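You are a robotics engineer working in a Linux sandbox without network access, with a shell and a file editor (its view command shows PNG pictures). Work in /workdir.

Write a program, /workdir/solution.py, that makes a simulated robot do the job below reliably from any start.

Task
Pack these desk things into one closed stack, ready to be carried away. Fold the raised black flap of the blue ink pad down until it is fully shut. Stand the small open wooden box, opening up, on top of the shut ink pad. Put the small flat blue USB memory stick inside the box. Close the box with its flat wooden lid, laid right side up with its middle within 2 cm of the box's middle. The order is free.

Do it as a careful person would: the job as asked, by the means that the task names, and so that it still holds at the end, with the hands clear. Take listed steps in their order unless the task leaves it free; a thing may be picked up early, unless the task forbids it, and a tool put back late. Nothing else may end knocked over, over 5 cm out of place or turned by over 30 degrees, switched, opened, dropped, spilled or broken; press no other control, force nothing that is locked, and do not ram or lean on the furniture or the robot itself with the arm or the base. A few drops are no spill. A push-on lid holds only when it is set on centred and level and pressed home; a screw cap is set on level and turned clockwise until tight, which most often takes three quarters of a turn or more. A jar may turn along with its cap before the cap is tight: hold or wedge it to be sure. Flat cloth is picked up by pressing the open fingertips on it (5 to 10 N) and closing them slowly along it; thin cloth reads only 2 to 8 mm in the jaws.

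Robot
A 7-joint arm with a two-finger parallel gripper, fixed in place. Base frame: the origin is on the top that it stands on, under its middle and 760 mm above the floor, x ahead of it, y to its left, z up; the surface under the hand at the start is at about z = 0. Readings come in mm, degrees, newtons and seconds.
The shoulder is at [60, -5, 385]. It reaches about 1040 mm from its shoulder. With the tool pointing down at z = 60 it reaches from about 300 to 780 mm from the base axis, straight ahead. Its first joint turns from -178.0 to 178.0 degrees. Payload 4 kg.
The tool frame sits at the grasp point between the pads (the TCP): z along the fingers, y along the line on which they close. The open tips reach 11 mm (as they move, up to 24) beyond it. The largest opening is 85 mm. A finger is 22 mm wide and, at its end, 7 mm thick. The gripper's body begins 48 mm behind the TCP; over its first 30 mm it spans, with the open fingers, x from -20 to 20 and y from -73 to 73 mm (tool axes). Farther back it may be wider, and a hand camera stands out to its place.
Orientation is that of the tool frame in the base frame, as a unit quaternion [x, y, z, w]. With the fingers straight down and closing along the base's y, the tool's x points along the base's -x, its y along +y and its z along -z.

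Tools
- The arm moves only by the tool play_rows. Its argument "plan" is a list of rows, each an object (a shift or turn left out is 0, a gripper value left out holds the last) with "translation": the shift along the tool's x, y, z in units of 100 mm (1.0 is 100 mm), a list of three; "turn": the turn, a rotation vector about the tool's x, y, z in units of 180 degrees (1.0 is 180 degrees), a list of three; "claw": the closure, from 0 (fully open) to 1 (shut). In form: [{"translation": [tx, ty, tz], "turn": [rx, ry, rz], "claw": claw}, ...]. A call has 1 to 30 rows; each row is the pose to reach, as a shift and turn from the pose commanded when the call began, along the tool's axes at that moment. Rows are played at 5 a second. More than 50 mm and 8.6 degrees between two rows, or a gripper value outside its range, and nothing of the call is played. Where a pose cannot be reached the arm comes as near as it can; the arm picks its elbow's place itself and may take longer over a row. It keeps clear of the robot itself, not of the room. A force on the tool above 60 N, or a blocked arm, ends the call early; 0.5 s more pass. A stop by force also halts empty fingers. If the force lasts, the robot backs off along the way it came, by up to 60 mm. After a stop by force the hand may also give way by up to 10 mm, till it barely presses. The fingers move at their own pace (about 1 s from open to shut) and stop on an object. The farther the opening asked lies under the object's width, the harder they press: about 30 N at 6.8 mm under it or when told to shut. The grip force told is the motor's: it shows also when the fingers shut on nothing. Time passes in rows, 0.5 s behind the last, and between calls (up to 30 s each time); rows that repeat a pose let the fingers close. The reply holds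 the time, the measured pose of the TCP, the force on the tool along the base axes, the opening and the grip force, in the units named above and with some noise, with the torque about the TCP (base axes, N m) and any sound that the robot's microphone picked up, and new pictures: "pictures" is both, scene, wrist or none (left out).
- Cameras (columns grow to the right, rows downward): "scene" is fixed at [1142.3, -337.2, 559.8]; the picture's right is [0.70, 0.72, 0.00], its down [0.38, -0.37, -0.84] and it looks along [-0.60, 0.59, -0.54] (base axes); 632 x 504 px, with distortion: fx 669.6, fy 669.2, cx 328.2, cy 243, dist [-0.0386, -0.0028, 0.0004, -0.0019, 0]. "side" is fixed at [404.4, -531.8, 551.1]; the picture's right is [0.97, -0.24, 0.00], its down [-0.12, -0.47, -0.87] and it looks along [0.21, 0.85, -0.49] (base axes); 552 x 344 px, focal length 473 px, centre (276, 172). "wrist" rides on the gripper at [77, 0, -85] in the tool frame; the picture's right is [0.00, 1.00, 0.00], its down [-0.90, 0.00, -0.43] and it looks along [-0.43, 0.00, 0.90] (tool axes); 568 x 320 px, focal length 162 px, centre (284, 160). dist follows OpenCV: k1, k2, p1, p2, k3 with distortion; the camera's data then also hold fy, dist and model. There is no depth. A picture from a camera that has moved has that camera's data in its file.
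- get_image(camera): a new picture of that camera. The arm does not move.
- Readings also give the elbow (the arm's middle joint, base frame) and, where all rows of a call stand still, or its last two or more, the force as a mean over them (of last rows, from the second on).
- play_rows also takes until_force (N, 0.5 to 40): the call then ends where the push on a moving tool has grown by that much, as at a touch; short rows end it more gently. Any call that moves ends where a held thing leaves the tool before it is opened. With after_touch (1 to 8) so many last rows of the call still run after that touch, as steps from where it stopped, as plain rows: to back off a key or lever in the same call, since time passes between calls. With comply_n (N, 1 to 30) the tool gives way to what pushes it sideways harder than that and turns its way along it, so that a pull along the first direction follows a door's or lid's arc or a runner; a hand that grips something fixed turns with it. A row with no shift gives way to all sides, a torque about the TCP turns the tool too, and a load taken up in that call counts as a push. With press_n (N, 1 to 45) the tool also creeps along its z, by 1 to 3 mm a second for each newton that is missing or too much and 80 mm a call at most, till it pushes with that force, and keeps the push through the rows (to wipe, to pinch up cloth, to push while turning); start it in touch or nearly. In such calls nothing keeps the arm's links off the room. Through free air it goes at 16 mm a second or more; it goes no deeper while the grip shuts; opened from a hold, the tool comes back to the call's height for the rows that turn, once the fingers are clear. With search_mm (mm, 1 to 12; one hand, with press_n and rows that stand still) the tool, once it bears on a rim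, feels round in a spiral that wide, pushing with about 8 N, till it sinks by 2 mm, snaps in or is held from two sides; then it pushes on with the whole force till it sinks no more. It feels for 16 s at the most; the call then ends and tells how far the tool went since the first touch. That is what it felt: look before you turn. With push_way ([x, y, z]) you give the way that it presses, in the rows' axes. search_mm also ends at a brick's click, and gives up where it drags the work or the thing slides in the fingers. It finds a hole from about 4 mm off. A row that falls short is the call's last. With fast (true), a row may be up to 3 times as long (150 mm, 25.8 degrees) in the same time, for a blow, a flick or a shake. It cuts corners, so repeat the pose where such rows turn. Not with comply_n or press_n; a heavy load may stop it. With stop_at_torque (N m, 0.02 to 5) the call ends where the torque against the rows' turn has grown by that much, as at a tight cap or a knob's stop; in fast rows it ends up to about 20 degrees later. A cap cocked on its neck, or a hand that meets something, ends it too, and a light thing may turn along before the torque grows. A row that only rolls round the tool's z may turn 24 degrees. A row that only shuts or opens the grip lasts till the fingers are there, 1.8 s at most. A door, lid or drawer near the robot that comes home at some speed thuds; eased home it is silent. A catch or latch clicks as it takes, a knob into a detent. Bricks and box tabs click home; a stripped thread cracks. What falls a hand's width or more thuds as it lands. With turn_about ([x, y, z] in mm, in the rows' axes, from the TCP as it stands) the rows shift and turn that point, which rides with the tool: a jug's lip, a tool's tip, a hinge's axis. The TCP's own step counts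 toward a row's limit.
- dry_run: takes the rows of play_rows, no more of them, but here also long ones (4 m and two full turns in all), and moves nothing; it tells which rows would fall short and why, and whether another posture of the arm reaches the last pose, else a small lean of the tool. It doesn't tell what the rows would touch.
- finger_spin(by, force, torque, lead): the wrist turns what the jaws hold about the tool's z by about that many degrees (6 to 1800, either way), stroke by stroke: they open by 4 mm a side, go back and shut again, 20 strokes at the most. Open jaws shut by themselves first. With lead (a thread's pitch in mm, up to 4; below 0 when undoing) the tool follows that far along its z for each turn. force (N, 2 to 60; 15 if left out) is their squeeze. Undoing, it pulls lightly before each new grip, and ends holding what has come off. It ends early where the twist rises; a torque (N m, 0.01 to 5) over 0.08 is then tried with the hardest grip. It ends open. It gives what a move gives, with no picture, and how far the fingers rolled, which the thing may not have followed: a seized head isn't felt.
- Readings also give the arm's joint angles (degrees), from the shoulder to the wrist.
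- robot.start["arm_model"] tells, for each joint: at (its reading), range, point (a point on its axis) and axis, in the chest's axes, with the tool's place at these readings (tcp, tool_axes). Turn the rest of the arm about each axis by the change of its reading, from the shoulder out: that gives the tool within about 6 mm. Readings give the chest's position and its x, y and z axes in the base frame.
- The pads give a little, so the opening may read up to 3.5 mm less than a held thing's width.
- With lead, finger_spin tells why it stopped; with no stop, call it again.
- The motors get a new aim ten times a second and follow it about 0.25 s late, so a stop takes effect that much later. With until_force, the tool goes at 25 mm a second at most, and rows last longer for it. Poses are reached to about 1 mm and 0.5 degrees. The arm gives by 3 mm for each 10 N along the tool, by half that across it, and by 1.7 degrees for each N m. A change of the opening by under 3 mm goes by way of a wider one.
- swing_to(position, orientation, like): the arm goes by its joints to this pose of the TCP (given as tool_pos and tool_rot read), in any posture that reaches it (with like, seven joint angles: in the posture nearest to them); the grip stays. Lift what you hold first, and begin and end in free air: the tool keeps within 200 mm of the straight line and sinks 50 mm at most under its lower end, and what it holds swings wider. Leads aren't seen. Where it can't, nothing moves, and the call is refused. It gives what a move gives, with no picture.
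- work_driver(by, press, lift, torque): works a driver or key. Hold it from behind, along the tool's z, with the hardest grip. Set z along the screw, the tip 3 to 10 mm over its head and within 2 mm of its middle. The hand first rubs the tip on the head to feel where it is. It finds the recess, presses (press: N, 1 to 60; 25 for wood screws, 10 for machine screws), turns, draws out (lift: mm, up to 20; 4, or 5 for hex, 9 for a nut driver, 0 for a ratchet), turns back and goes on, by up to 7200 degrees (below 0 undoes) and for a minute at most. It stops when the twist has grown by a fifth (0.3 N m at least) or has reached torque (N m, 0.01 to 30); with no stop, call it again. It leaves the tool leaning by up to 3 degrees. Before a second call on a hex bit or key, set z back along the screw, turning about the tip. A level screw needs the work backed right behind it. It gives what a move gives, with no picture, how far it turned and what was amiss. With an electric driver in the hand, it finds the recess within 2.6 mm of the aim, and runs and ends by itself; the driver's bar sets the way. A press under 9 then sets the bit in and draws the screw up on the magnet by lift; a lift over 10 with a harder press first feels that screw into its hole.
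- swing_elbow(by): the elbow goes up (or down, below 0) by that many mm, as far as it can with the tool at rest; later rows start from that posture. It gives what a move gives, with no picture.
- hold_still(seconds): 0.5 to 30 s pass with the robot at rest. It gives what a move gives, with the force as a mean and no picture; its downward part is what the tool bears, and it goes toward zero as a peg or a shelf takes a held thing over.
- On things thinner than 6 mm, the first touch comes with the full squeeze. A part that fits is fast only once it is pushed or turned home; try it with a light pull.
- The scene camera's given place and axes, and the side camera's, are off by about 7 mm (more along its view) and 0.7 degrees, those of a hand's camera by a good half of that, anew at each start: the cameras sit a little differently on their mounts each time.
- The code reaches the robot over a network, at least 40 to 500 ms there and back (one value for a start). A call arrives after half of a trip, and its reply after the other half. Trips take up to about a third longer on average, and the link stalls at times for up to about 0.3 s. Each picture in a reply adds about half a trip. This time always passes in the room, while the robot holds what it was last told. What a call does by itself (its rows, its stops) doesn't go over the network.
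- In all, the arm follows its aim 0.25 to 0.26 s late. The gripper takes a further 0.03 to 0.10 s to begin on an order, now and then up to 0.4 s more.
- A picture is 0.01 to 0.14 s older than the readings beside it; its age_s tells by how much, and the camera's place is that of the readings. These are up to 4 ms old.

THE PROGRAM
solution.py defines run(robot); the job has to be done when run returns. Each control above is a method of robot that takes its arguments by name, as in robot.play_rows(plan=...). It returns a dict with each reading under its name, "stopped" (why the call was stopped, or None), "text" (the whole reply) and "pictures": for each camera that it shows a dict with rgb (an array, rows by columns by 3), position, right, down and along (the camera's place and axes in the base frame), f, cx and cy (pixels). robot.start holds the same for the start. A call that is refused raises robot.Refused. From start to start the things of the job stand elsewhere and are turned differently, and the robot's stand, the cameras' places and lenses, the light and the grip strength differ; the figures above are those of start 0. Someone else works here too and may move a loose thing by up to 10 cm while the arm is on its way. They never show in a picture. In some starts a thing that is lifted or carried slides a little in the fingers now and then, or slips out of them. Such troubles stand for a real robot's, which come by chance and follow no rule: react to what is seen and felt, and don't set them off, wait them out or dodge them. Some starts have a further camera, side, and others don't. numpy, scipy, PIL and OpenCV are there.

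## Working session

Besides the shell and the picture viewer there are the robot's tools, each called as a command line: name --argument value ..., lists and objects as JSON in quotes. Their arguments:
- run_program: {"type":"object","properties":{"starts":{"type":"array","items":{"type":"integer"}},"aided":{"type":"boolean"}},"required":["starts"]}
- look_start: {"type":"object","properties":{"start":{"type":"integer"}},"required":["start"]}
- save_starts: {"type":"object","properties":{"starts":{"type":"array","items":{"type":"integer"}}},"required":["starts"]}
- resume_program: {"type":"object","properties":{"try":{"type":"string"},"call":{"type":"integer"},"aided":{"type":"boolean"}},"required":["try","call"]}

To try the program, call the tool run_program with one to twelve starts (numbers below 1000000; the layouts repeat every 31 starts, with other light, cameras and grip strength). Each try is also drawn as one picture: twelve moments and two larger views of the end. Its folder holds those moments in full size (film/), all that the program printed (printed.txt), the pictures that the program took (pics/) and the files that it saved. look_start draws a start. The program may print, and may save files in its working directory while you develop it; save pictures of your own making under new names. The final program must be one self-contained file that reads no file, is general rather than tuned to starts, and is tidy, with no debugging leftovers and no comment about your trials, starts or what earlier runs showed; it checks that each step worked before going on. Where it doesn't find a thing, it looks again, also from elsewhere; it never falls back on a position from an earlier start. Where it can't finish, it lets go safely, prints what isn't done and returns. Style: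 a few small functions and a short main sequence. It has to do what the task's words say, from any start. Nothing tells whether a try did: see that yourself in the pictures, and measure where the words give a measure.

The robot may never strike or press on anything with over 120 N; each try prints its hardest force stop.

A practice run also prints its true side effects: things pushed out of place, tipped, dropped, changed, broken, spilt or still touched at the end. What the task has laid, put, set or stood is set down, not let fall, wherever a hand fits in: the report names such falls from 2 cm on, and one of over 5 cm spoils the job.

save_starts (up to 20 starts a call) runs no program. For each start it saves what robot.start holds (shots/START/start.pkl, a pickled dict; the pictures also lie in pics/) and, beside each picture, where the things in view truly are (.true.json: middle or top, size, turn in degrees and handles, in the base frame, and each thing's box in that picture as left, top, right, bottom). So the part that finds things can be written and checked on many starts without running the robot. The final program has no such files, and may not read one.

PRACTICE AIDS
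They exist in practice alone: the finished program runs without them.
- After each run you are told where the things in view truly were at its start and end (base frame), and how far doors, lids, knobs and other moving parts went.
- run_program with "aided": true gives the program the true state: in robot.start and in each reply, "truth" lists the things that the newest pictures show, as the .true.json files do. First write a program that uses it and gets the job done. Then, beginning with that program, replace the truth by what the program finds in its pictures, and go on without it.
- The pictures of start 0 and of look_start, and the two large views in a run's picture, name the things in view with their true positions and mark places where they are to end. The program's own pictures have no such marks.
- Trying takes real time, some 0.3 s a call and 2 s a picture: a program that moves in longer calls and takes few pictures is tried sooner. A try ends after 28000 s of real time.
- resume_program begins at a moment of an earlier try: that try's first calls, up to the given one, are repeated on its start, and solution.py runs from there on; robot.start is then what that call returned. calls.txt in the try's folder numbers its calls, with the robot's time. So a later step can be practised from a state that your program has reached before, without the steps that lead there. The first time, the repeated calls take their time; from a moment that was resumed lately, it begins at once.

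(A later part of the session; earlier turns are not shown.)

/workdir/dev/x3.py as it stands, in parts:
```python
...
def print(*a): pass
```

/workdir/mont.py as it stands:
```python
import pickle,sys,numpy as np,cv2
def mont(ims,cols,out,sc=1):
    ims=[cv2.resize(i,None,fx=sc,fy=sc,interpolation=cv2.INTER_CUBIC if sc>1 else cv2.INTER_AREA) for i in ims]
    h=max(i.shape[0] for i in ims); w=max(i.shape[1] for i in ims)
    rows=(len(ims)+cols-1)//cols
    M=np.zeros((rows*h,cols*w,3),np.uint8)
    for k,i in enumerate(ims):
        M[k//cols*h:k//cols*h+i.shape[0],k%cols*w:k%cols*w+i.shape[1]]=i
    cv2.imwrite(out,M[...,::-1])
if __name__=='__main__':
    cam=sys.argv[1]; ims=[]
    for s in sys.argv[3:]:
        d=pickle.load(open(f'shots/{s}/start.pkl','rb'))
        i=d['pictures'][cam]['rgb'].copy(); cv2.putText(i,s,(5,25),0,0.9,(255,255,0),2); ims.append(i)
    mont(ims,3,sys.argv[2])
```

View /workdir/runs/031_start205/film.png

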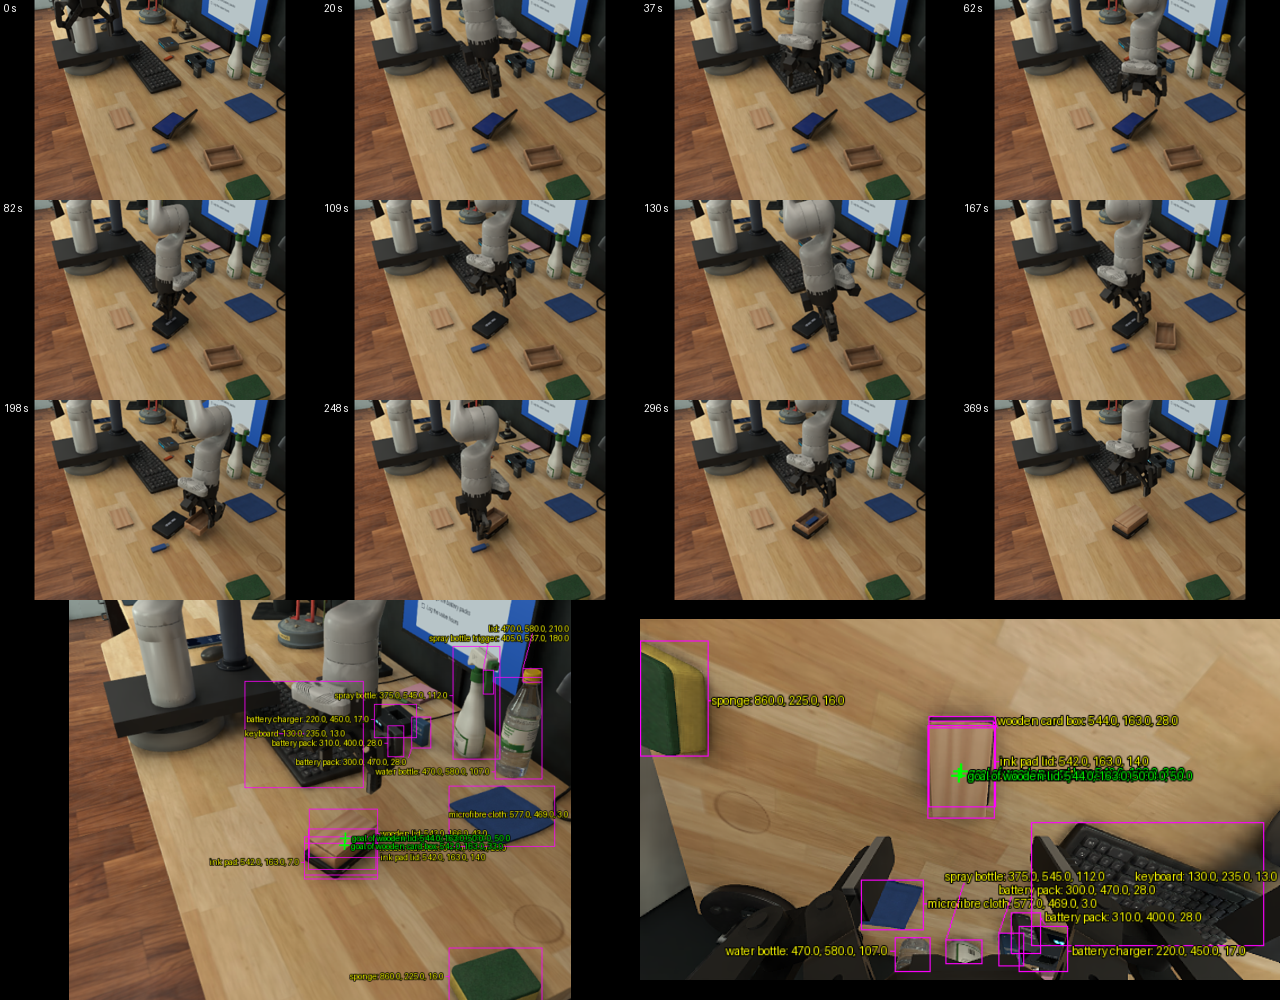

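```bash
cd /workdir && ls runs/031_start205 runs/031_start205/film runs/031_start205/pics | head -100
```

```text
runs/031_start205:
calls.txt
film
film.png
pics
printed.txt
solution.py

runs/031_start205/film:
00_0s.png
01_20s.png
02_37s.png
03_62s.png
04_82s.png
05_109s.png
06_130s.png
07_167s.png
08_198s.png
09_248s.png
10_296s.png
11_369s.png

runs/031_start205/pics:
000_scene.json
000_scene.png
000_side.json
000_side.png
000_wrist.json
000_wrist.png
001_scene.json
001_scene.png
010_wrist.json
010_wrist.png
015_wrist.json
015_wrist.png
023_wrist.json
023_wrist.png
030_wrist.json
030_wrist.png
037_wrist.json
037_wrist.png
041_wrist.json
041_wrist.png
055_wrist.json
055_wrist.png
069_wrist.json
069_wrist.png
072_wrist.json
072_wrist.png
077_wrist.json
077_wrist.png
080_wrist.json
080_wrist.png
093_wrist.json
093_wrist.png
096_wrist.json
096_wrist.png
102_wrist.json
102_wrist.png
118_wrist.json
118_wrist.png
121_wrist.json
121_wrist.png
126_wrist.json
126_wrist.png
129_wrist.json
129_wrist.png
135_wrist.json
135_wrist.png
141_wrist.json
141_wrist.png
152_wrist.json
152_wrist.png
155_wrist.json
155_wrist.png
167_wrist.json
167_wrist.png
170_wrist.json
170_wrist.png
176_wrist.json
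176_wrist.png
188_wrist.json
188_wrist.png
199_wrist.json
199_wrist.png
202_wrist.json
202_wrist.png
209_wrist.json
209_wrist.png
212_wrist.json
212_wrist.png
218_wrist.json
218_wrist.png
224_wrist.json
224_wrist.png
235_wrist.json
235_wrist.png
238_wrist.json
238_wrist.png
250_wrist.json
```

run_program --starts '[210,211,212,213,214,215,216,217,218,219,220,221]'

```text
start 210: the program ran to its end; ended at 309 s after 204 calls; force stops 0; side effects: none; picture: runs/032_start210/film.png
truly, at the start (base frame, mm): ink pad lid middle [477.0, 131.0, 41.0], turned to 110.1 degrees (shut 0.0, open 180.0); wooden card box middle [617.0, 246.0, 12.0], turned -111.0 degrees; ink pad middle [423.0, 123.0, 7.0], turned -82.0 degrees; blue memory stick middle [620.0, 92.0, 5.0], turned 0.0 degrees; wooden lid middle [540.0, 92.0, 4.0], turned 0.0 degrees
truly, at the end (base frame, mm): ink pad lid middle [423.0, 123.0, 14.0], turned to -0.0 degrees (shut 0.0, open 180.0); wooden card box middle [426.0, 124.0, 28.0], turned -82.0 degrees; ink pad middle [423.0, 123.0, 7.0], turned -82.0 degrees; blue memory stick middle [426.0, 127.0, 25.0], turned 7.0 degrees; wooden lid middle [428.0, 124.0, 41.0], turned 98.0 degrees; battery pack middle [310.0, 400.0, 28.0], turned 0.0 degrees; keyboard middle [130.0, 235.0, 13.0], turned 1.0 degrees; battery pack middle [300.0, 470.0, 28.0], turned 10.0 degrees; microfibre cloth middle [577.0, 469.0, 3.0]; orange memory stick middle [120.0, 358.0, 5.0], turned 20.0 degrees; battery charger middle [220.0, 450.0, 17.0], turned 0.0 degrees; spray bottle trigger middle [405.0, 537.0, 180.0], turned to -0.0 degrees (shut 0.0, open 20.0); spray bottle middle [375.0, 545.0, 112.0], turned 165.0 degrees
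truly, parts that move: ink pad lid turns from 0 (shut) to 180 (open) degrees: 110.1 at the start, -0 to 110.1 on the way, -0 at the end; spray bottle trigger turns from 0 (shut) to 20 (open) degrees: -0 at the start, -0 to -0 on the way, -0 at the end
Trying again: the box is not where it was
The stack is packed.

start 211: the program ran to its end; ended at 294 s after 228 calls; force stops 0; side effects: none; picture: runs/032_start211/film.png
truly, at the start (base frame, mm): ink pad lid middle [473.0, 124.0, 41.0], turned to 110.1 degrees (shut 0.0, open 180.0); wooden card box middle [498.0, 337.0, 12.0], turned 20.0 degrees; ink pad middle [484.0, 178.0, 7.0], turned 168.0 degrees; blue memory stick middle [620.0, 92.0, 5.0], turned 0.0 degrees; wooden lid middle [389.0, 66.0, 4.0], turned 0.0 degrees; spray bottle trigger middle [405.0, 537.0, 180.0], turned to -0.0 degrees (shut 0.0, open 20.0); lid middle [470.0, 580.0, 210.0], turned 0.0 degrees; spray bottle middle [375.0, 545.0, 112.0], turned 165.0 degrees; battery pack middle [310.0, 400.0, 28.0], turned 0.0 degrees; battery pack middle [300.0, 470.0, 28.0], turned 10.0 degrees; water bottle middle [470.0, 580.0, 107.0], turned 0.0 degrees; battery charger middle [220.0, 450.0, 17.0], turned 0.0 degrees; microfibre cloth middle [577.0, 469.0, 3.0]; orange memory stick middle [120.0, 358.0, 5.0], turned 20.0 degrees; desk mains plug middle [580.0, 688.0, 170.0], turned 0.0 degrees; battery charger lead middle [221.0, 610.0, -17.0]
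truly, at the end (base frame, mm): ink pad lid middle [484.0, 178.0, 14.0], turned to -0.0 degrees (shut 0.0, open 180.0); wooden card box middle [485.0, 180.0, 28.0], turned -11.0 degrees; ink pad middle [484.0, 178.0, 7.0], turned 169.0 degrees; blue memory stick middle [490.0, 178.0, 25.0], turned -101.0 degrees; wooden lid middle [487.0, 179.0, 41.0], turned -11.0 degrees; battery pack middle [310.0, 400.0, 28.0], turned 0.0 degrees; microfibre cloth middle [577.0, 469.0, 3.0]; battery pack middle [300.0, 470.0, 28.0], turned 10.0 degrees; spray bottle trigger middle [405.0, 537.0, 180.0], turned to -0.0 degrees (shut 0.0, open 20.0); keyboard middle [130.0, 235.0, 13.0], turned 1.0 degrees; spray bottle middle [375.0, 545.0, 112.0], turned 165.0 degrees; battery charger middle [220.0, 450.0, 17.0], turned 0.0 degrees; lid middle [470.0, 580.0, 210.0], turned 0.0 degrees; water bottle middle [470.0, 580.0, 107.0], turned 0.0 degrees; sponge middle [860.0, 225.0, 16.0]; orange memory stick middle [120.0, 358.0, 5.0], turned 20.0 degrees
truly, parts that move: ink pad lid turns from 0 (shut) to 180 (open) degrees: 110.1 at the start, -0 to 110.1 on the way, -0 at the end; spray bottle trigger turns from 0 (shut) to 20 (open) degrees: -0 at the start, -0 to -0 on the way, -0 at the end
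Trying again: the thing slipped out of the fingers
Trying again: the thing slipped out of the fingers
The stack is packed.

start 212: the program ran to its end; ended at 241 s after 180 calls; force stops 0; side effects: none; picture: runs/032_start212/film.png
truly, at the start (base frame, mm): ink pad lid middle [276.0, 526.0, 41.0], turned to 110.1 degrees (shut 0.0, open 180.0); wooden card box middle [337.0, 696.0, 12.0], turned 130.0 degrees; ink pad middle [230.0, 555.0, 7.0], turned -123.0 degrees; blue memory stick middle [444.0, 574.0, 5.0], turned 45.0 degrees; wooden lid middle [474.0, 492.0, 4.0], turned 45.0 degrees
truly, at the end (base frame, mm): ink pad lid middle [230.0, 555.0, 14.0], turned to -0.0 degrees (shut 0.0, open 180.0); wooden card box middle [231.0, 556.0, 28.0], turned 56.0 degrees; ink pad middle [230.0, 555.0, 7.0], turned -123.0 degrees; blue memory stick middle [233.0, 558.0, 25.0], turned -33.0 degrees; wooden lid middle [232.0, 557.0, 41.0], turned 56.0 degrees; battery pack middle [7.0, 573.0, 28.0], turned 45.0 degrees; battery pack middle [-49.0, 615.0, 28.0], turned 55.0 degrees; spray bottle trigger middle [-23.0, 737.0, 180.0], turned to -0.0 degrees (shut 0.0, open 20.0); microfibre cloth middle [148.0, 810.0, 3.0]; spray bottle middle [-49.0, 721.0, 112.0], turned -150.0 degrees; keyboard middle [-4.0, 329.0, 13.0], turned 46.0 degrees; battery charger middle [-92.0, 544.0, 17.0], turned 45.0 degrees; water bottle middle [-7.0, 813.0, 107.0], turned 45.0 degrees; orange memory stick middle [-98.0, 409.0, 5.0], turned 65.0 degrees; sponge middle [520.0, 838.0, 16.0]
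truly, parts that move: ink pad lid turns from 0 (shut) to 180 (open) degrees: 110.1 at the start, -0 to 110.1 on the way, -0 at the end; spray bottle trigger turns from 0 (shut) to 20 (open) degrees: -0 at the start, -0 to -0 on the way, -0 at the end
The stack is packed.

start 213: the program ran to its end; ended at 317 s after 224 calls; force stops 0; side effects: none; picture: runs/032_start213/film.png
truly, at the start (base frame, mm): ink pad lid middle [624.0, 149.0, 41.0], turned to 110.1 degrees (shut 0.0, open 180.0); wooden card box middle [648.0, 342.0, 12.0], turned -93.0 degrees; ink pad middle [651.0, 197.0, 7.0], turned 151.0 degrees; blue memory stick middle [620.0, 92.0, 5.0], turned 0.0 degrees; wooden lid middle [371.0, 119.0, 4.0], turned 0.0 degrees
truly, at the end (base frame, mm): ink pad lid middle [651.0, 197.0, 14.0], turned to -0.0 degrees (shut 0.0, open 180.0); wooden card box middle [654.0, 196.0, 28.0], turned 151.0 degrees; ink pad middle [651.0, 197.0, 7.0], turned 151.0 degrees; blue memory stick middle [657.0, 194.0, 25.0], turned -120.0 degrees; wooden lid middle [654.0, 195.0, 41.0], turned -30.0 degrees; sponge middle [860.0, 225.0, 16.0]; microfibre cloth middle [577.0, 469.0, 3.0]; cordless desk lamp middle [790.0, 501.0, 228.0], turned 0.0 degrees; battery pack middle [310.0, 400.0, 28.0], turned 0.0 degrees; spray bottle trigger middle [405.0, 537.0, 180.0], turned to -0.0 degrees (shut 0.0, open 20.0); water bottle middle [470.0, 580.0, 107.0], turned 0.0 degrees; lid middle [470.0, 580.0, 210.0], turned 0.0 degrees; desk lamp switch middle [837.0, 573.0, 22.0], slid to -0.0 (shut 0.0, open 2.0); spray bottle middle [375.0, 545.0, 112.0], turned 165.0 degrees; battery pack middle [300.0, 470.0, 28.0], turned 10.0 degrees
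truly, parts that move: ink pad lid turns from 0 (shut) to 180 (open) degrees: 110.1 at the start, -0 to 110.1 on the way, -0 at the end; spray bottle trigger turns from 0 (shut) to 20 (open) degrees: -0 at the start, -0 to -0 on the way, -0 at the end; desk lamp switch slides from 0 (shut) to 2 (open) mm: -0 at the start, -0 to -0 on the way, -0 at the end
Trying again: the thing slipped out of the fingers
The stack is packed.

start 214: the program ran to its end; ended at 388 s after 249 calls; force stops 0; side effects: none; picture: runs/032_start214/film.png
truly, at the start (base frame, mm): ink pad lid middle [494.0, 136.0, 41.0], turned to 110.1 degrees (shut 0.0, open 180.0); wooden card box middle [610.0, 306.0, 12.0], turned 70.0 degrees; ink pad middle [549.0, 134.0, 7.0], turned 88.0 degrees; blue memory stick middle [620.0, 92.0, 5.0], turned 0.0 degrees; wooden lid middle [531.0, -30.0, 4.0], turned 0.0 degrees; battery pack middle [310.0, 400.0, 28.0], turned 0.0 degrees
truly, at the end (base frame, mm): ink pad lid middle [550.0, 133.0, 14.0], turned to -0.0 degrees (shut 0.0, open 180.0); wooden card box middle [553.0, 135.0, 28.0], turned 88.0 degrees; ink pad middle [550.0, 133.0, 7.0], turned 88.0 degrees; blue memory stick middle [553.0, 140.0, 25.0], turned 0.0 degrees; wooden lid middle [553.0, 135.0, 41.0], turned 88.0 degrees; sponge middle [860.0, 225.0, 16.0]; microfibre cloth middle [577.0, 469.0, 3.0]; battery pack middle [310.0, 400.0, 28.0], turned 0.0 degrees; spray bottle trigger middle [405.0, 537.0, 180.0], turned to -0.0 degrees (shut 0.0, open 20.0); battery pack middle [300.0, 470.0, 28.0], turned 10.0 degrees
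truly, parts that move: ink pad lid turns from 0 (shut) to 180 (open) degrees: 110.1 at the start, -0 to 110.1 on the way, -0 at the end; spray bottle trigger turns from 0 (shut) to 20 (open) degrees: -0 at the start, -0 to -0 on the way, -0 at the end
Trying again: the thing slipped out of the fingers
Trying again: the thing slipped out of the fingers
Trying again: the thing slipped out of the fingers
The stack is packed.

start 215: the program ran to its end; ended at 262 s after 176 calls; force stops 0; side effects: none; picture: runs/032_start215/film.png
truly, at the start (base frame, mm): ink pad lid middle [383.0, 145.0, 41.0], turned to 110.1 degrees (shut 0.0, open 180.0); wooden card box middle [440.0, 300.0, 12.0], turned 0.0 degrees; ink pad middle [382.0, 200.0, 7.0], turned -179.0 degrees; blue memory stick middle [420.0, 92.0, 5.0], turned 0.0 degrees; wooden lid middle [408.0, -17.0, 4.0], turned 0.0 degrees
truly, at the end (base frame, mm): ink pad lid middle [382.0, 200.0, 14.0], turned to -0.0 degrees (shut 0.0, open 180.0); wooden card box middle [383.0, 201.0, 28.0], turned 2.0 degrees; ink pad middle [382.0, 200.0, 7.0], turned -178.0 degrees; blue memory stick middle [386.0, 203.0, 25.0], turned -89.0 degrees; wooden lid middle [384.0, 201.0, 41.0], turned 1.0 degrees; sponge middle [660.0, 225.0, 16.0]; microfibre cloth middle [377.0, 469.0, 3.0]; battery pack middle [110.0, 400.0, 28.0], turned 0.0 degrees; spray bottle trigger middle [205.0, 537.0, 180.0], turned to -0.0 degrees (shut 0.0, open 20.0); water bottle middle [270.0, 580.0, 107.0], turned 0.0 degrees; cordless desk lamp middle [590.0, 501.0, 228.0], turned 0.0 degrees; battery pack middle [100.0, 470.0, 28.0], turned 10.0 degrees; spray bottle middle [175.0, 545.0, 112.0], turned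 165.0 degrees
truly, parts that move: ink pad lid turns from 0 (shut) to 180 (open) degrees: 110.1 at the start, -0 to 110.1 on the way, -0 at the end; spray bottle trigger turns from 0 (shut) to 20 (open) degrees: -0 at the start, -0 to -0 on the way, -0 at the end
The stack is packed.

start 216: the program ran to its end; ended at 248 s after 173 calls; force stops 0; side effects: none; picture: runs/032_start216/film.png
truly, at the start (base frame, mm): ink pad lid middle [683.0, 268.0, 1.0], turned to 110.1 degrees (shut 0.0, open 180.0); wooden card box middle [551.0, 200.0, -28.0], turned 175.0 degrees; ink pad middle [678.0, 214.0, -33.0], turned -6.0 degrees; blue memory stick middle [480.0, 308.0, -35.0], turned 180.0 degrees; wooden lid middle [640.0, 305.0, -36.0], turned 180.0 degrees; lid middle [630.0, -180.0, 170.0], turned 180.0 degrees; spray bottle trigger middle [695.0, -137.0, 140.0], turned to -0.0 degrees (shut 0.0, open 20.0); microfibre cloth middle [523.0, -69.0, -37.0]; water bottle middle [630.0, -180.0, 67.0], turned 180.0 degrees; spray bottle middle [725.0, -145.0, 72.0], turned -15.0 degrees; battery pack middle [790.0, 0.0, -12.0], turned 180.0 degrees; desk mains plug middle [520.0, -288.0, 130.0], turned 180.0 degrees; cordless desk lamp middle [310.0, -101.0, 188.0], turned 180.0 degrees; battery pack middle [800.0, -70.0, -12.0], turned -170.0 degrees; desk mains cord middle [483.0, -237.0, -27.0]; sponge middle [240.0, 175.0, -24.0]
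truly, at the end (base frame, mm): ink pad lid middle [678.0, 213.0, -26.0], turned to -0.0 degrees (shut 0.0, open 180.0); wooden card box middle [679.0, 210.0, -12.0], turned 175.0 degrees; ink pad middle [678.0, 213.0, -33.0], turned -5.0 degrees; blue memory stick middle [673.0, 211.0, -15.0], turned 85.0 degrees; wooden lid middle [679.0, 210.0, 1.0], turned 175.0 degrees; battery pack middle [790.0, 0.0, -12.0], turned 180.0 degrees; microfibre cloth middle [523.0, -69.0, -37.0]; battery pack middle [800.0, -70.0, -12.0], turned -170.0 degrees; keyboard middle [970.0, 165.0, -27.0], turned -179.0 degrees; spray bottle trigger middle [695.0, -137.0, 140.0], turned to -0.0 degrees (shut 0.0, open 20.0); battery charger middle [880.0, -50.0, -23.0], turned 180.0 degrees; spray bottle middle [725.0, -145.0, 72.0], turned -15.0 degrees; orange memory stick middle [980.0, 41.0, -35.0], turned -160.0 degrees; water bottle middle [630.0, -180.0, 67.0], turned 180.0 degrees; lid middle [630.0, -180.0, 170.0], turned 180.0 degrees; sponge middle [240.0, 175.0, -24.0]
truly, parts that move: ink pad lid turns from 0 (shut) to 180 (open) degrees: 110.1 at the start, -0 to 110.1 on the way, -0 at the end; spray bottle trigger turns from 0 (shut) to 20 (open) degrees: -0 at the start, -0 to -0 on the way, -0 at the end
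The stack is packed.

start 217: the program ran to its end; ended at 483 s after 309 calls; force stops 0; side effects: none; picture: runs/032_start217/film.png
truly, at the start (base frame, mm): ink pad lid middle [646.0, 166.0, 41.0], turned to 110.1 degrees (shut 0.0, open 180.0); wooden card box middle [865.0, 193.0, 12.0], turned 145.0 degrees; ink pad middle [700.0, 173.0, 7.0], turned 97.0 degrees; blue memory stick middle [770.0, 42.0, 5.0], turned 0.0 degrees; wooden lid middle [587.0, 75.0, 4.0], turned 0.0 degrees; keyboard middle [280.0, 185.0, 13.0], turned 1.0 degrees; battery pack middle [460.0, 350.0, 28.0], turned 0.0 degrees; spray bottle trigger middle [555.0, 487.0, 180.0], turned to -0.0 degrees (shut 0.0, open 20.0); orange memory stick middle [270.0, 308.0, 5.0], turned 20.0 degrees
truly, at the end (base frame, mm): ink pad lid middle [701.0, 173.0, 14.0], turned to -0.0 degrees (shut 0.0, open 180.0); wooden card box middle [699.0, 171.0, 28.0], turned -84.0 degrees; ink pad middle [701.0, 173.0, 7.0], turned 97.0 degrees; blue memory stick middle [698.0, 174.0, 25.0], turned 4.0 degrees; wooden lid middle [698.0, 172.0, 41.0], turned 96.0 degrees; microfibre cloth middle [727.0, 419.0, 3.0]; battery pack middle [460.0, 350.0, 28.0], turned 0.0 degrees; sponge middle [1010.0, 175.0, 16.0]; spray bottle trigger middle [555.0, 487.0, 180.0], turned to -0.0 degrees (shut 0.0, open 20.0); battery pack middle [450.0, 420.0, 28.0], turned 10.0 degrees; lid middle [620.0, 530.0, 210.0], turned 0.0 degrees; water bottle middle [620.0, 530.0, 107.0], turned 0.0 degrees; spray bottle middle [525.0, 495.0, 112.0], turned 165.0 degrees; cordless desk lamp middle [940.0, 451.0, 228.0], turned 0.0 degrees; battery charger middle [370.0, 400.0, 17.0], turned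 0.0 degrees; keyboard middle [280.0, 185.0, 13.0], turned 1.0 degrees
truly, parts that move: ink pad lid turns from 0 (shut) to 180 (open) degrees: 110.1 at the start, -0 to 110.1 on the way, -0 at the end; spray bottle trigger turns from 0 (shut) to 20 (open) degrees: -0 at the start, -0 to -0 on the way, -0 at the end; desk lamp switch slides from 0 (shut) to 2 (open) mm: -0 at the start, -0 to -0 on the way, -0 at the end
Trying again: the box is not where it was
Trying again: the thing slipped out of the fingers
Trying again: the thing slipped out of the fingers
The stack is packed.

start 218: the program ran to its end; ended at 295 s after 219 calls; force stops 0; side effects: none; picture: runs/032_start218/film.png
truly, at the start (base frame, mm): ink pad lid middle [682.0, 139.0, 1.0], turned to 110.1 degrees (shut 0.0, open 180.0); wooden card box middle [478.0, 79.0, -28.0], turned -13.0 degrees; ink pad middle [628.0, 147.0, -33.0], turned -98.0 degrees; blue memory stick middle [480.0, 308.0, -35.0], turned 180.0 degrees; wooden lid middle [553.0, 336.0, -36.0], turned 180.0 degrees; spray bottle trigger middle [695.0, -137.0, 140.0], turned to -0.0 degrees (shut 0.0, open 20.0); lid middle [630.0, -180.0, 170.0], turned 180.0 degrees; microfibre cloth middle [523.0, -69.0, -37.0]; water bottle middle [630.0, -180.0, 67.0], turned 180.0 degrees; battery pack middle [790.0, 0.0, -12.0], turned 180.0 degrees; spray bottle middle [725.0, -145.0, 72.0], turned -15.0 degrees; battery pack middle [800.0, -70.0, -12.0], turned -170.0 degrees; cordless desk lamp middle [310.0, -101.0, 188.0], turned 180.0 degrees; desk mains plug middle [520.0, -288.0, 130.0], turned 180.0 degrees
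truly, at the end (base frame, mm): ink pad lid middle [628.0, 148.0, -26.0], turned to -0.0 degrees (shut 0.0, open 180.0); wooden card box middle [624.0, 147.0, -12.0], turned 82.0 degrees; ink pad middle [628.0, 148.0, -33.0], turned -98.0 degrees; blue memory stick middle [623.0, 140.0, -15.0], turned 171.0 degrees; wooden lid middle [624.0, 147.0, 1.0], turned -98.0 degrees; battery pack middle [790.0, 0.0, -12.0], turned 180.0 degrees; microfibre cloth middle [523.0, -69.0, -37.0]; spray bottle trigger middle [695.0, -137.0, 140.0], turned to -0.0 degrees (shut 0.0, open 20.0); battery pack middle [800.0, -70.0, -12.0], turned -170.0 degrees; spray bottle middle [725.0, -145.0, 72.0], turned -15.0 degrees; water bottle middle [630.0, -180.0, 67.0], turned 180.0 degrees; lid middle [630.0, -180.0, 170.0], turned 180.0 degrees; battery charger middle [880.0, -50.0, -23.0], turned 180.0 degrees; keyboard middle [970.0, 165.0, -27.0], turned -179.0 degrees; orange memory stick middle [980.0, 41.0, -35.0], turned -160.0 degrees; sponge middle [240.0, 175.0, -24.0]
truly, parts that move: ink pad lid turns from 0 (shut) to 180 (open) degrees: 110.1 at the start, -0 to 110.1 on the way, -0 at the end; spray bottle trigger turns from 0 (shut) to 20 (open) degrees: -0 at the start, -0 to -0 on the way, -0 at the end; backup key slides from 0 (shut) to 2 (open) mm: -0 at the start, -0 to -0 on the way, -0 at the end; desk lamp switch slides from 0 (shut) to 2 (open) mm: -0 at the start, -0 to -0 on the way, -0 at the end
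Trying again: the flap is not where it was
Trying again: the flap is not where it was
The stack is packed.

start 219: the program ran to its end; ended at 350 s after 208 calls; force stops 0; side effects: none; picture: runs/032_start219/film.png
truly, at the start (base frame, mm): ink pad lid middle [351.0, 502.0, 41.0], turned to 110.1 degrees (shut 0.0, open 180.0); wooden card box middle [395.0, 682.0, 12.0], turned -61.0 degrees; ink pad middle [303.0, 529.0, 7.0], turned -119.0 degrees; blue memory stick middle [515.0, 574.0, 5.0], turned 45.0 degrees; wooden lid middle [552.0, 467.0, 4.0], turned 45.0 degrees; spray bottle trigger middle [48.0, 737.0, 180.0], turned to -0.0 degrees (shut 0.0, open 20.0); battery charger middle [-21.0, 544.0, 17.0], turned 45.0 degrees; orange memory stick middle [-27.0, 409.0, 5.0], turned 65.0 degrees; backup key middle [-136.0, 385.0, 30.0], slid to -0.0 (shut 0.0, open 2.0); battery pack middle [78.0, 573.0, 28.0], turned 45.0 degrees; battery pack middle [21.0, 615.0, 28.0], turned 55.0 degrees; keyboard middle [67.0, 329.0, 13.0], turned 46.0 degrees; spray bottle middle [21.0, 721.0, 112.0], turned -150.0 degrees; backup hub middle [-148.0, 361.0, 14.0], turned 45.0 degrees; pen middle [-155.0, 530.0, 5.0], turned 62.0 degrees; lid middle [64.0, 813.0, 210.0], turned 45.0 degrees
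truly, at the end (base frame, mm): ink pad lid middle [303.0, 530.0, 14.0], turned to -0.0 degrees (shut 0.0, open 180.0); wooden card box middle [302.0, 530.0, 28.0], turned -120.0 degrees; ink pad middle [303.0, 530.0, 7.0], turned -119.0 degrees; blue memory stick middle [304.0, 533.0, 25.0], turned -31.0 degrees; wooden lid middle [302.0, 530.0, 41.0], turned 60.0 degrees; battery pack middle [78.0, 573.0, 28.0], turned 45.0 degrees; battery pack middle [21.0, 615.0, 28.0], turned 55.0 degrees; keyboard middle [67.0, 329.0, 13.0], turned 46.0 degrees; spray bottle trigger middle [48.0, 737.0, 180.0], turned to -0.0 degrees (shut 0.0, open 20.0); microfibre cloth middle [218.0, 810.0, 3.0]; battery charger middle [-21.0, 544.0, 17.0], turned 45.0 degrees; spray bottle middle [21.0, 721.0, 112.0], turned -150.0 degrees; orange memory stick middle [-27.0, 409.0, 5.0], turned 65.0 degrees; lid middle [64.0, 813.0, 210.0], turned 45.0 degrees; water bottle middle [64.0, 813.0, 107.0], turned 45.0 degrees
truly, parts that move: ink pad lid turns from 0 (shut) to 180 (open) degrees: 110.1 at the start, -0 to 110.1 on the way, -0 at the end; spray bottle trigger turns from 0 (shut) to 20 (open) degrees: -0 at the start, -0 to -0 on the way, -0 at the end; backup key slides from 0 (shut) to 2 (open) mm: -0 at the start, -0 to -0 on the way, -0 at the end; desk lamp switch slides from 0 (shut) to 2 (open) mm: -0 at the start, -0 to -0 on the way, -0 at the end
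The stack is packed.

start 220: the program ran to its end; ended at 250 s after 179 calls; force stops 0; side effects: none; picture: runs/032_start220/film.png
truly, at the start (base frame, mm): ink pad lid middle [552.0, 136.0, 41.0], turned to 110.1 degrees (shut 0.0, open 180.0); wooden card box middle [662.0, 195.0, 12.0], turned 142.0 degrees; ink pad middle [499.0, 149.0, 7.0], turned -104.0 degrees; blue memory stick middle [620.0, 92.0, 5.0], turned 0.0 degrees; wooden lid middle [537.0, 36.0, 4.0], turned 0.0 degrees
truly, at the end (base frame, mm): ink pad lid middle [499.0, 150.0, 14.0], turned to -0.0 degrees (shut 0.0, open 180.0); wooden card box middle [498.0, 149.0, 28.0], turned -104.0 degrees; ink pad middle [499.0, 150.0, 7.0], turned -103.0 degrees; blue memory stick middle [501.0, 152.0, 25.0], turned -12.0 degrees; wooden lid middle [498.0, 149.0, 41.0], turned 76.0 degrees; battery pack middle [310.0, 400.0, 28.0], turned 0.0 degrees; microfibre cloth middle [577.0, 469.0, 3.0]; sponge middle [860.0, 225.0, 16.0]; keyboard middle [130.0, 235.0, 13.0], turned 1.0 degrees; battery pack middle [300.0, 470.0, 28.0], turned 10.0 degrees; spray bottle trigger middle [405.0, 537.0, 180.0], turned to -0.0 degrees (shut 0.0, open 20.0); spray bottle middle [375.0, 545.0, 112.0], turned 165.0 degrees; battery charger middle [220.0, 450.0, 17.0], turned 0.0 degrees
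truly, parts that move: ink pad lid turns from 0 (shut) to 180 (open) degrees: 110.1 at the start, -0 to 110.1 on the way, -0 at the end; spray bottle trigger turns from 0 (shut) to 20 (open) degrees: -0 at the start, -0 to -0 on the way, -0 at the end
The stack is packed.

start 221: the program ran to its end; ended at 386 s after 275 calls; force stops 0; side effects: none; picture: runs/032_start221/film.png
truly, at the start (base frame, mm): ink pad lid middle [500.0, 123.0, 41.0], turned to 110.1 degrees (shut 0.0, open 180.0); wooden card box middle [564.0, 352.0, 12.0], turned -12.0 degrees; ink pad middle [555.0, 126.0, 7.0], turned 93.0 degrees; blue memory stick middle [620.0, 92.0, 5.0], turned 0.0 degrees; wooden lid middle [437.0, 25.0, 4.0], turned 0.0 degrees
truly, at the end (base frame, mm): ink pad lid middle [556.0, 126.0, 14.0], turned to -0.0 degrees (shut 0.0, open 180.0); wooden card box middle [556.0, 126.0, 28.0], turned 95.0 degrees; ink pad middle [556.0, 126.0, 7.0], turned 93.0 degrees; blue memory stick middle [556.0, 130.0, 25.0], turned 5.0 degrees; wooden lid middle [555.0, 125.0, 41.0], turned 94.0 degrees; sponge middle [860.0, 225.0, 16.0]; microfibre cloth middle [577.0, 469.0, 3.0]; battery pack middle [310.0, 400.0, 28.0], turned 0.0 degrees
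truly, parts that move: ink pad lid turns from 0 (shut) to 180 (open) degrees: 110.1 at the start, -0 to 110.1 on the way, -0 at the end; spray bottle trigger turns from 0 (shut) to 20 (open) degrees: -0 at the start, -0 to -0 on the way, -0 at the end; desk lamp switch slides from 0 (shut) to 2 (open) mm: -0 at the start, -0 to -0 on the way, -0 at the end
Trying again: the lid is not where it was
The stack is packed.
```

```bash
cd /workdir; cut -c1-170 runs/032_start218/calls.txt | sed -n 25,85p; ls runs/032_start218/pics | grep png | head -20; cat dev/mont.py
```

```text
25 42.2 s play_rows
26 43.5 s swing_to
27 45.1 s play_rows
28 46.8 s swing_to
29 48.4 s play_rows
30 50.0 s swing_to
31 51.6 s play_rows
32 53.3 s swing_to
33 54.0 s play_rows
34 54.1 s get_image
35 55.4 s play_rows
36 56.1 s play_rows
37 56.2 s get_image
38 58.9 s play_rows
39 60.8 s play_rows
40 62.5 s swing_to
41 63.3 s play_rows
42 65.3 s play_rows
43 67.5 s play_rows
44 69.5 s play_rows
45 69.5 s get_image
46 70.8 s play_rows
47 72.8 s play_rows
48 74.5 s play_rows
49 75.8 s swing_to
50 77.6 s play_rows
51 79.1 s swing_to
52 79.9 s play_rows
53 80.0 s get_image
54 81.2 s play_rows
55 82.0 s play_rows
56 82.0 s get_image
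57 84.7 s play_rows
58 86.4 s play_rows
59 88.1 s swing_to
60 88.9 s play_rows
61 90.9 s play_rows
62 93.1 s play_rows
63 94.9 s play_rows
64 95.0 s get_image
65 96.0 s play_rows
66 97.8 s play_rows
67 99.6 s play_rows
68 100.8 s swing_to
69 102.6 s play_rows
70 104.1 s swing_to
71 104.8 s play_rows
72 104.9 s get_image
73 106.1 s play_rows
74 106.9 s play_rows
75 107.0 s get_image
76 109.6 s play_rows
77 111.5 s play_rows
78 113.1 s swing_to
79 113.9 s play_rows
80 115.9 s play_rows
81 118.1 s play_rows
82 119.9 s play_rows
83 120.0 s get_image
84 124.4 s play_rows
85 131.1 s play_rows
000_scene.png
000_side.png
000_wrist.png
001_scene.png
009_wrist.png
014_wrist.png
021_wrist.png
028_wrist.png
042_wrist.png
045_wrist.png
055_wrist.png
065_wrist.png
068_wrist.png
078_wrist.png
088_wrist.png
091_wrist.png
101_wrist.png
114_wrist.png
117_wrist.png
122_wrist.pngcat: dev/mont.py: No such file or directory
```

```bash
cd /workdir && python -c "
from PIL import Image
n=['042','045','055','068','078','101']
ims=[Image.open(f'runs/032_start218/pics/{k}_wrist.png') for k in n]
w,h=ims[0].size
m=Image.new('RGB',(2*w,3*h))
for i,im in enumerate(ims): m.paste(im,((i%2)*w,(i//2)*h))
m.save('/tmp/m218.png'); print(w,h)
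"; cat runs/032_start218/pics/055_wrist.json | head -40; ls dev
```

```text
568 320
{"position": [749.6, 125.6, 145.6], "right": [-0.1285, -0.9912, -0.031], "down": [-0.9577, 0.1158, 0.2637], "along": [-0.2578, 0.0636, -0.9642], "f": 161.7, "cx": 284.0, "cy": 160.0, "age_s": 0.033}base0.py
cal.pkl
cal.py
col.py
col2.py
colfit.py
colplot.py
data.py
e1.py
e2.py
e3.py
e4.py
e5.py
e6.py
ev1.py
ev10.py
ev11.py
ev2.py
ev3.py
ev4.py
ev5.out
ev5.py
ev6.py
ev7.py
ev8.py
ev9.py
geo.py
hook.py
hyp.py
hyp1.pkl
hyp2.py
hyp3.pkl
hyp3.py
main.py
main_v1.py
main_v2.py
main_v3.py
main_v4.py
main_v5.py
main_v6.py
main_v7.py
rd.py
see.py
st.py
t1.py
t10.py
t11.py
t12.py
t13.py
t14.py
t15.py
t16.py
t17.py
t18.py
t19.py
t2.py
t3.py
t4.py
t5.py
t6.py
t7.py
t8.py
t9.py
x1.py
x2.py
x3.py
x4.py
x5.py
x6.py
x7.py
x8.py
```

View /tmp/m218.png

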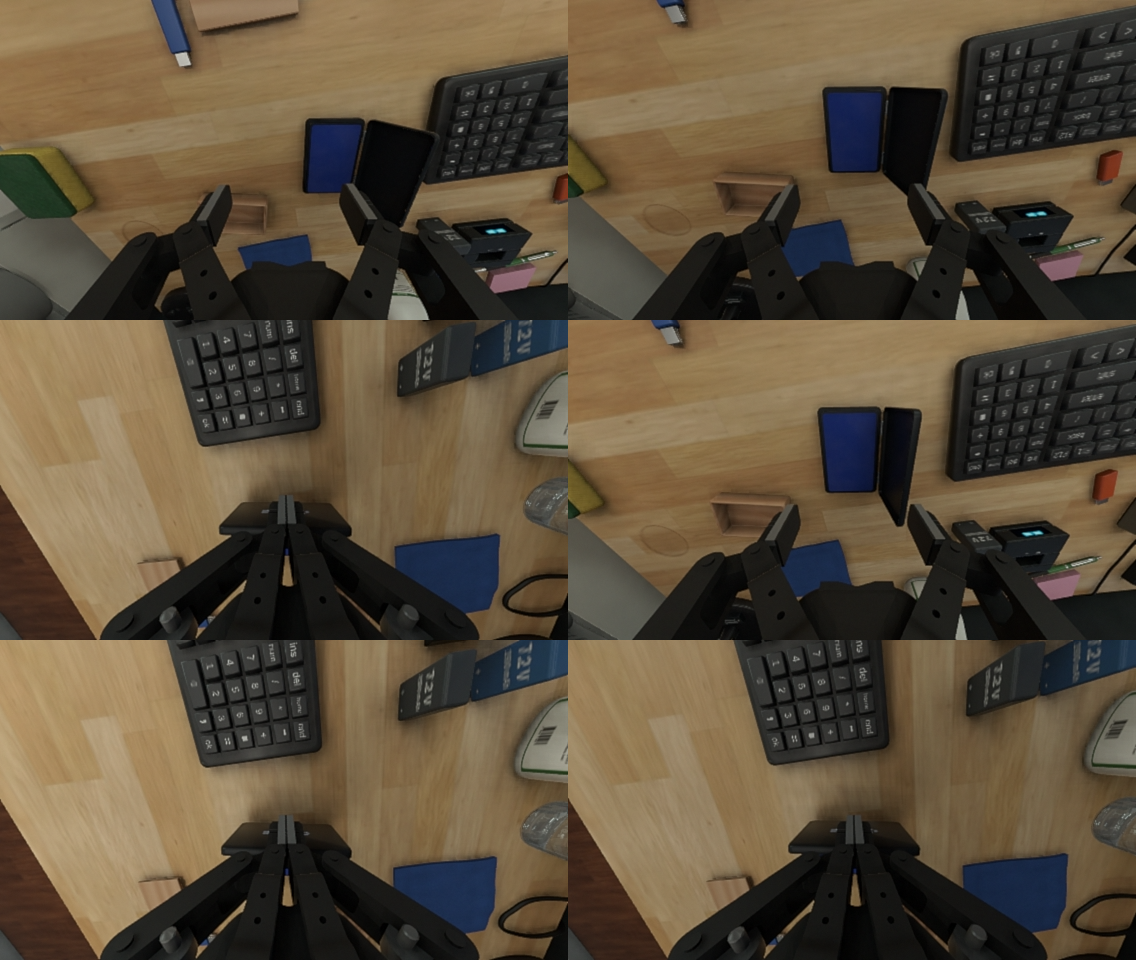

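```bash
cd /workdir && cat dev/hook.py | head -70; echo ------; cat dev/x8.py; echo -----; cat dev/ev11.py | head -60
```

```text
# ======== development hooks (not part of the final program)
import pickle as _pickle, time as _time, traceback as _tb
_LOG=[]; _T={}; _PICS=[]; _ST={}
class _Proxy:
    def __init__(s,r): s.r=r; s.start=r.start; s.Refused=r.Refused; s.note(r.start)
    def note(s,x):
        t=x.get('truth')
        if t:
            for y in (t.get('things',t) if isinstance(t,dict) else t): _T[y['name']]=y
    def __getattr__(s,n):
        def f(**k):
            x=getattr(s.r,n)(**k); s.note(x)
            if n=='get_image': pic=x['pictures'][k['camera']]; pic['id']=len(_PICS); _PICS.append(dict(pic=pic,truth=dict(_T),cam=k['camera']))
            else: _LOG.append(('call',n,{a:b for a,b in k.items() if a!='plan'},{a:x.get(a) for a in ('time_s','tool_pos','tool_rot','opening','joint angles','elbow','stopped','heard','wrist_force')}))
            return x
        return f
_vi=View.__init__
def _vinit(self,picture,mount=np.zeros(6)):
    _vi(self,picture,mount); self.id=picture.get('id'); self.mount=np.array(mount)
    if self.id is not None: _PICS[self.id]['pic']=picture
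View.__init__=_vinit
def _plain(x):
    if isinstance(x,Pose): return ('pose',np.array(x.at),np.array(x.axes))
    if isinstance(x,Kind): return x.name
    if isinstance(x,View): return ('view',x.id,x.mount)
    if isinstance(x,(list,tuple)): return [_plain(y) for y in x]
    if isinstance(x,(Bench,dict)): return None
    return x
def _trace(name):
    f=globals()[name]
    def g(*a,**k):
        _LOG.append(('in',name,len(_PICS)))
        try: r=f(*a,**k)
        except Exception as e: _LOG.append(('raise',name,repr(e))); raise
        _LOG.append(('out',name,_plain(a),k,_plain(r))); return r
    globals()[name]=g
for _n in 'confirm locate calibrate fold_flap flap_state drag take_hold take_aim put_down square_up next_to_move'.split(): _trace(_n)
_run=run
def run(robot):
    t=_time.process_time()
    try: _run(_Proxy(robot))
    except Exception: print(_tb.format_exc()[-700:])
    finally: _pickle.dump(dict(log=_LOG,pics=_PICS,cpu=_time.process_time()-t),open('log.pkl','wb'))
------

def _harness(robot):
    global fold_flap, pad_match
    bench=Bench(robot); persist(get_bearings,bench,2)
    rng=np.random.default_rng(int(abs(robot.start['tool_pos'][0])*10)); real=fold_flap; match=pad_match; n=[0]
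    def fake(bench,front,angle):
        global pad_match
        n[0]+=1
        if n[0]>2: return real(bench,front,angle)
        way=rng.choice([-1,1])*(rng.uniform(70,100) if n[0]==1 else rng.uniform(20,90)); r=rng.uniform(55,80) if n[0]==1 else rng.uniform(40,70)
        f=front.moved(-r*front.turned(way).axes[:,0]).turned(rng.uniform(-15,15))
        _LOG.append(('note','FAKE %.0fmm %.0fdeg'%(r,way)))
        if n[0]==2: pad_match=lambda *a: np.ones(3)
        try: return real(bench,f,angle)
        finally: pad_match=match; bench.seen[OPEN_PAD]=f
    fold_flap=fake
    persist(shut_flap,bench,6)
_run=_harness
-----
import sys; sys.path[:0]=['dev','.']
from rd import *
ims=[]
for d in sys.argv[1:]:
    D=load(d); L=D['log']
    st=[e for e in L if e[0]=='out' and e[1]=='flap_state'][0]; n=[e for e in L if e[0]=='in' and e[1]=='fold_flap'][0][2]
    front=P(st[4][0]); v=View(D['pics'][n]['pic'],st[2][0][0][2])
    corners = np.array([(1, 1, 1), (1, -1, 1), (-1, -1, 1), (-1, 1, 1)])
    flap = [on_flap(100, 36 + 36 * x, 6) + (0, 55 * y, 0) for x, y, _ in corners]
    a=D['pics'][n]['pic']['rgb'].copy(); b=np.uint8(255*np.dstack([v.colour['black'],v.colour['desk'],1-v.clear]))
    for im in a,b:
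        for face in corners * (36, 55, 10),corners * (30, 48, 13),flap: cv2.polylines(im,[np.int32(v.pixels(front.point(face)).round())],True,(255,255,0))
        ims.append(im[145:245,190:380])
    print(d,[round(float(pad_match(v,front,x).mean()),2) for x in (110,100,95,90,80)])
mont(ims,2,'m.png',2.5)
```

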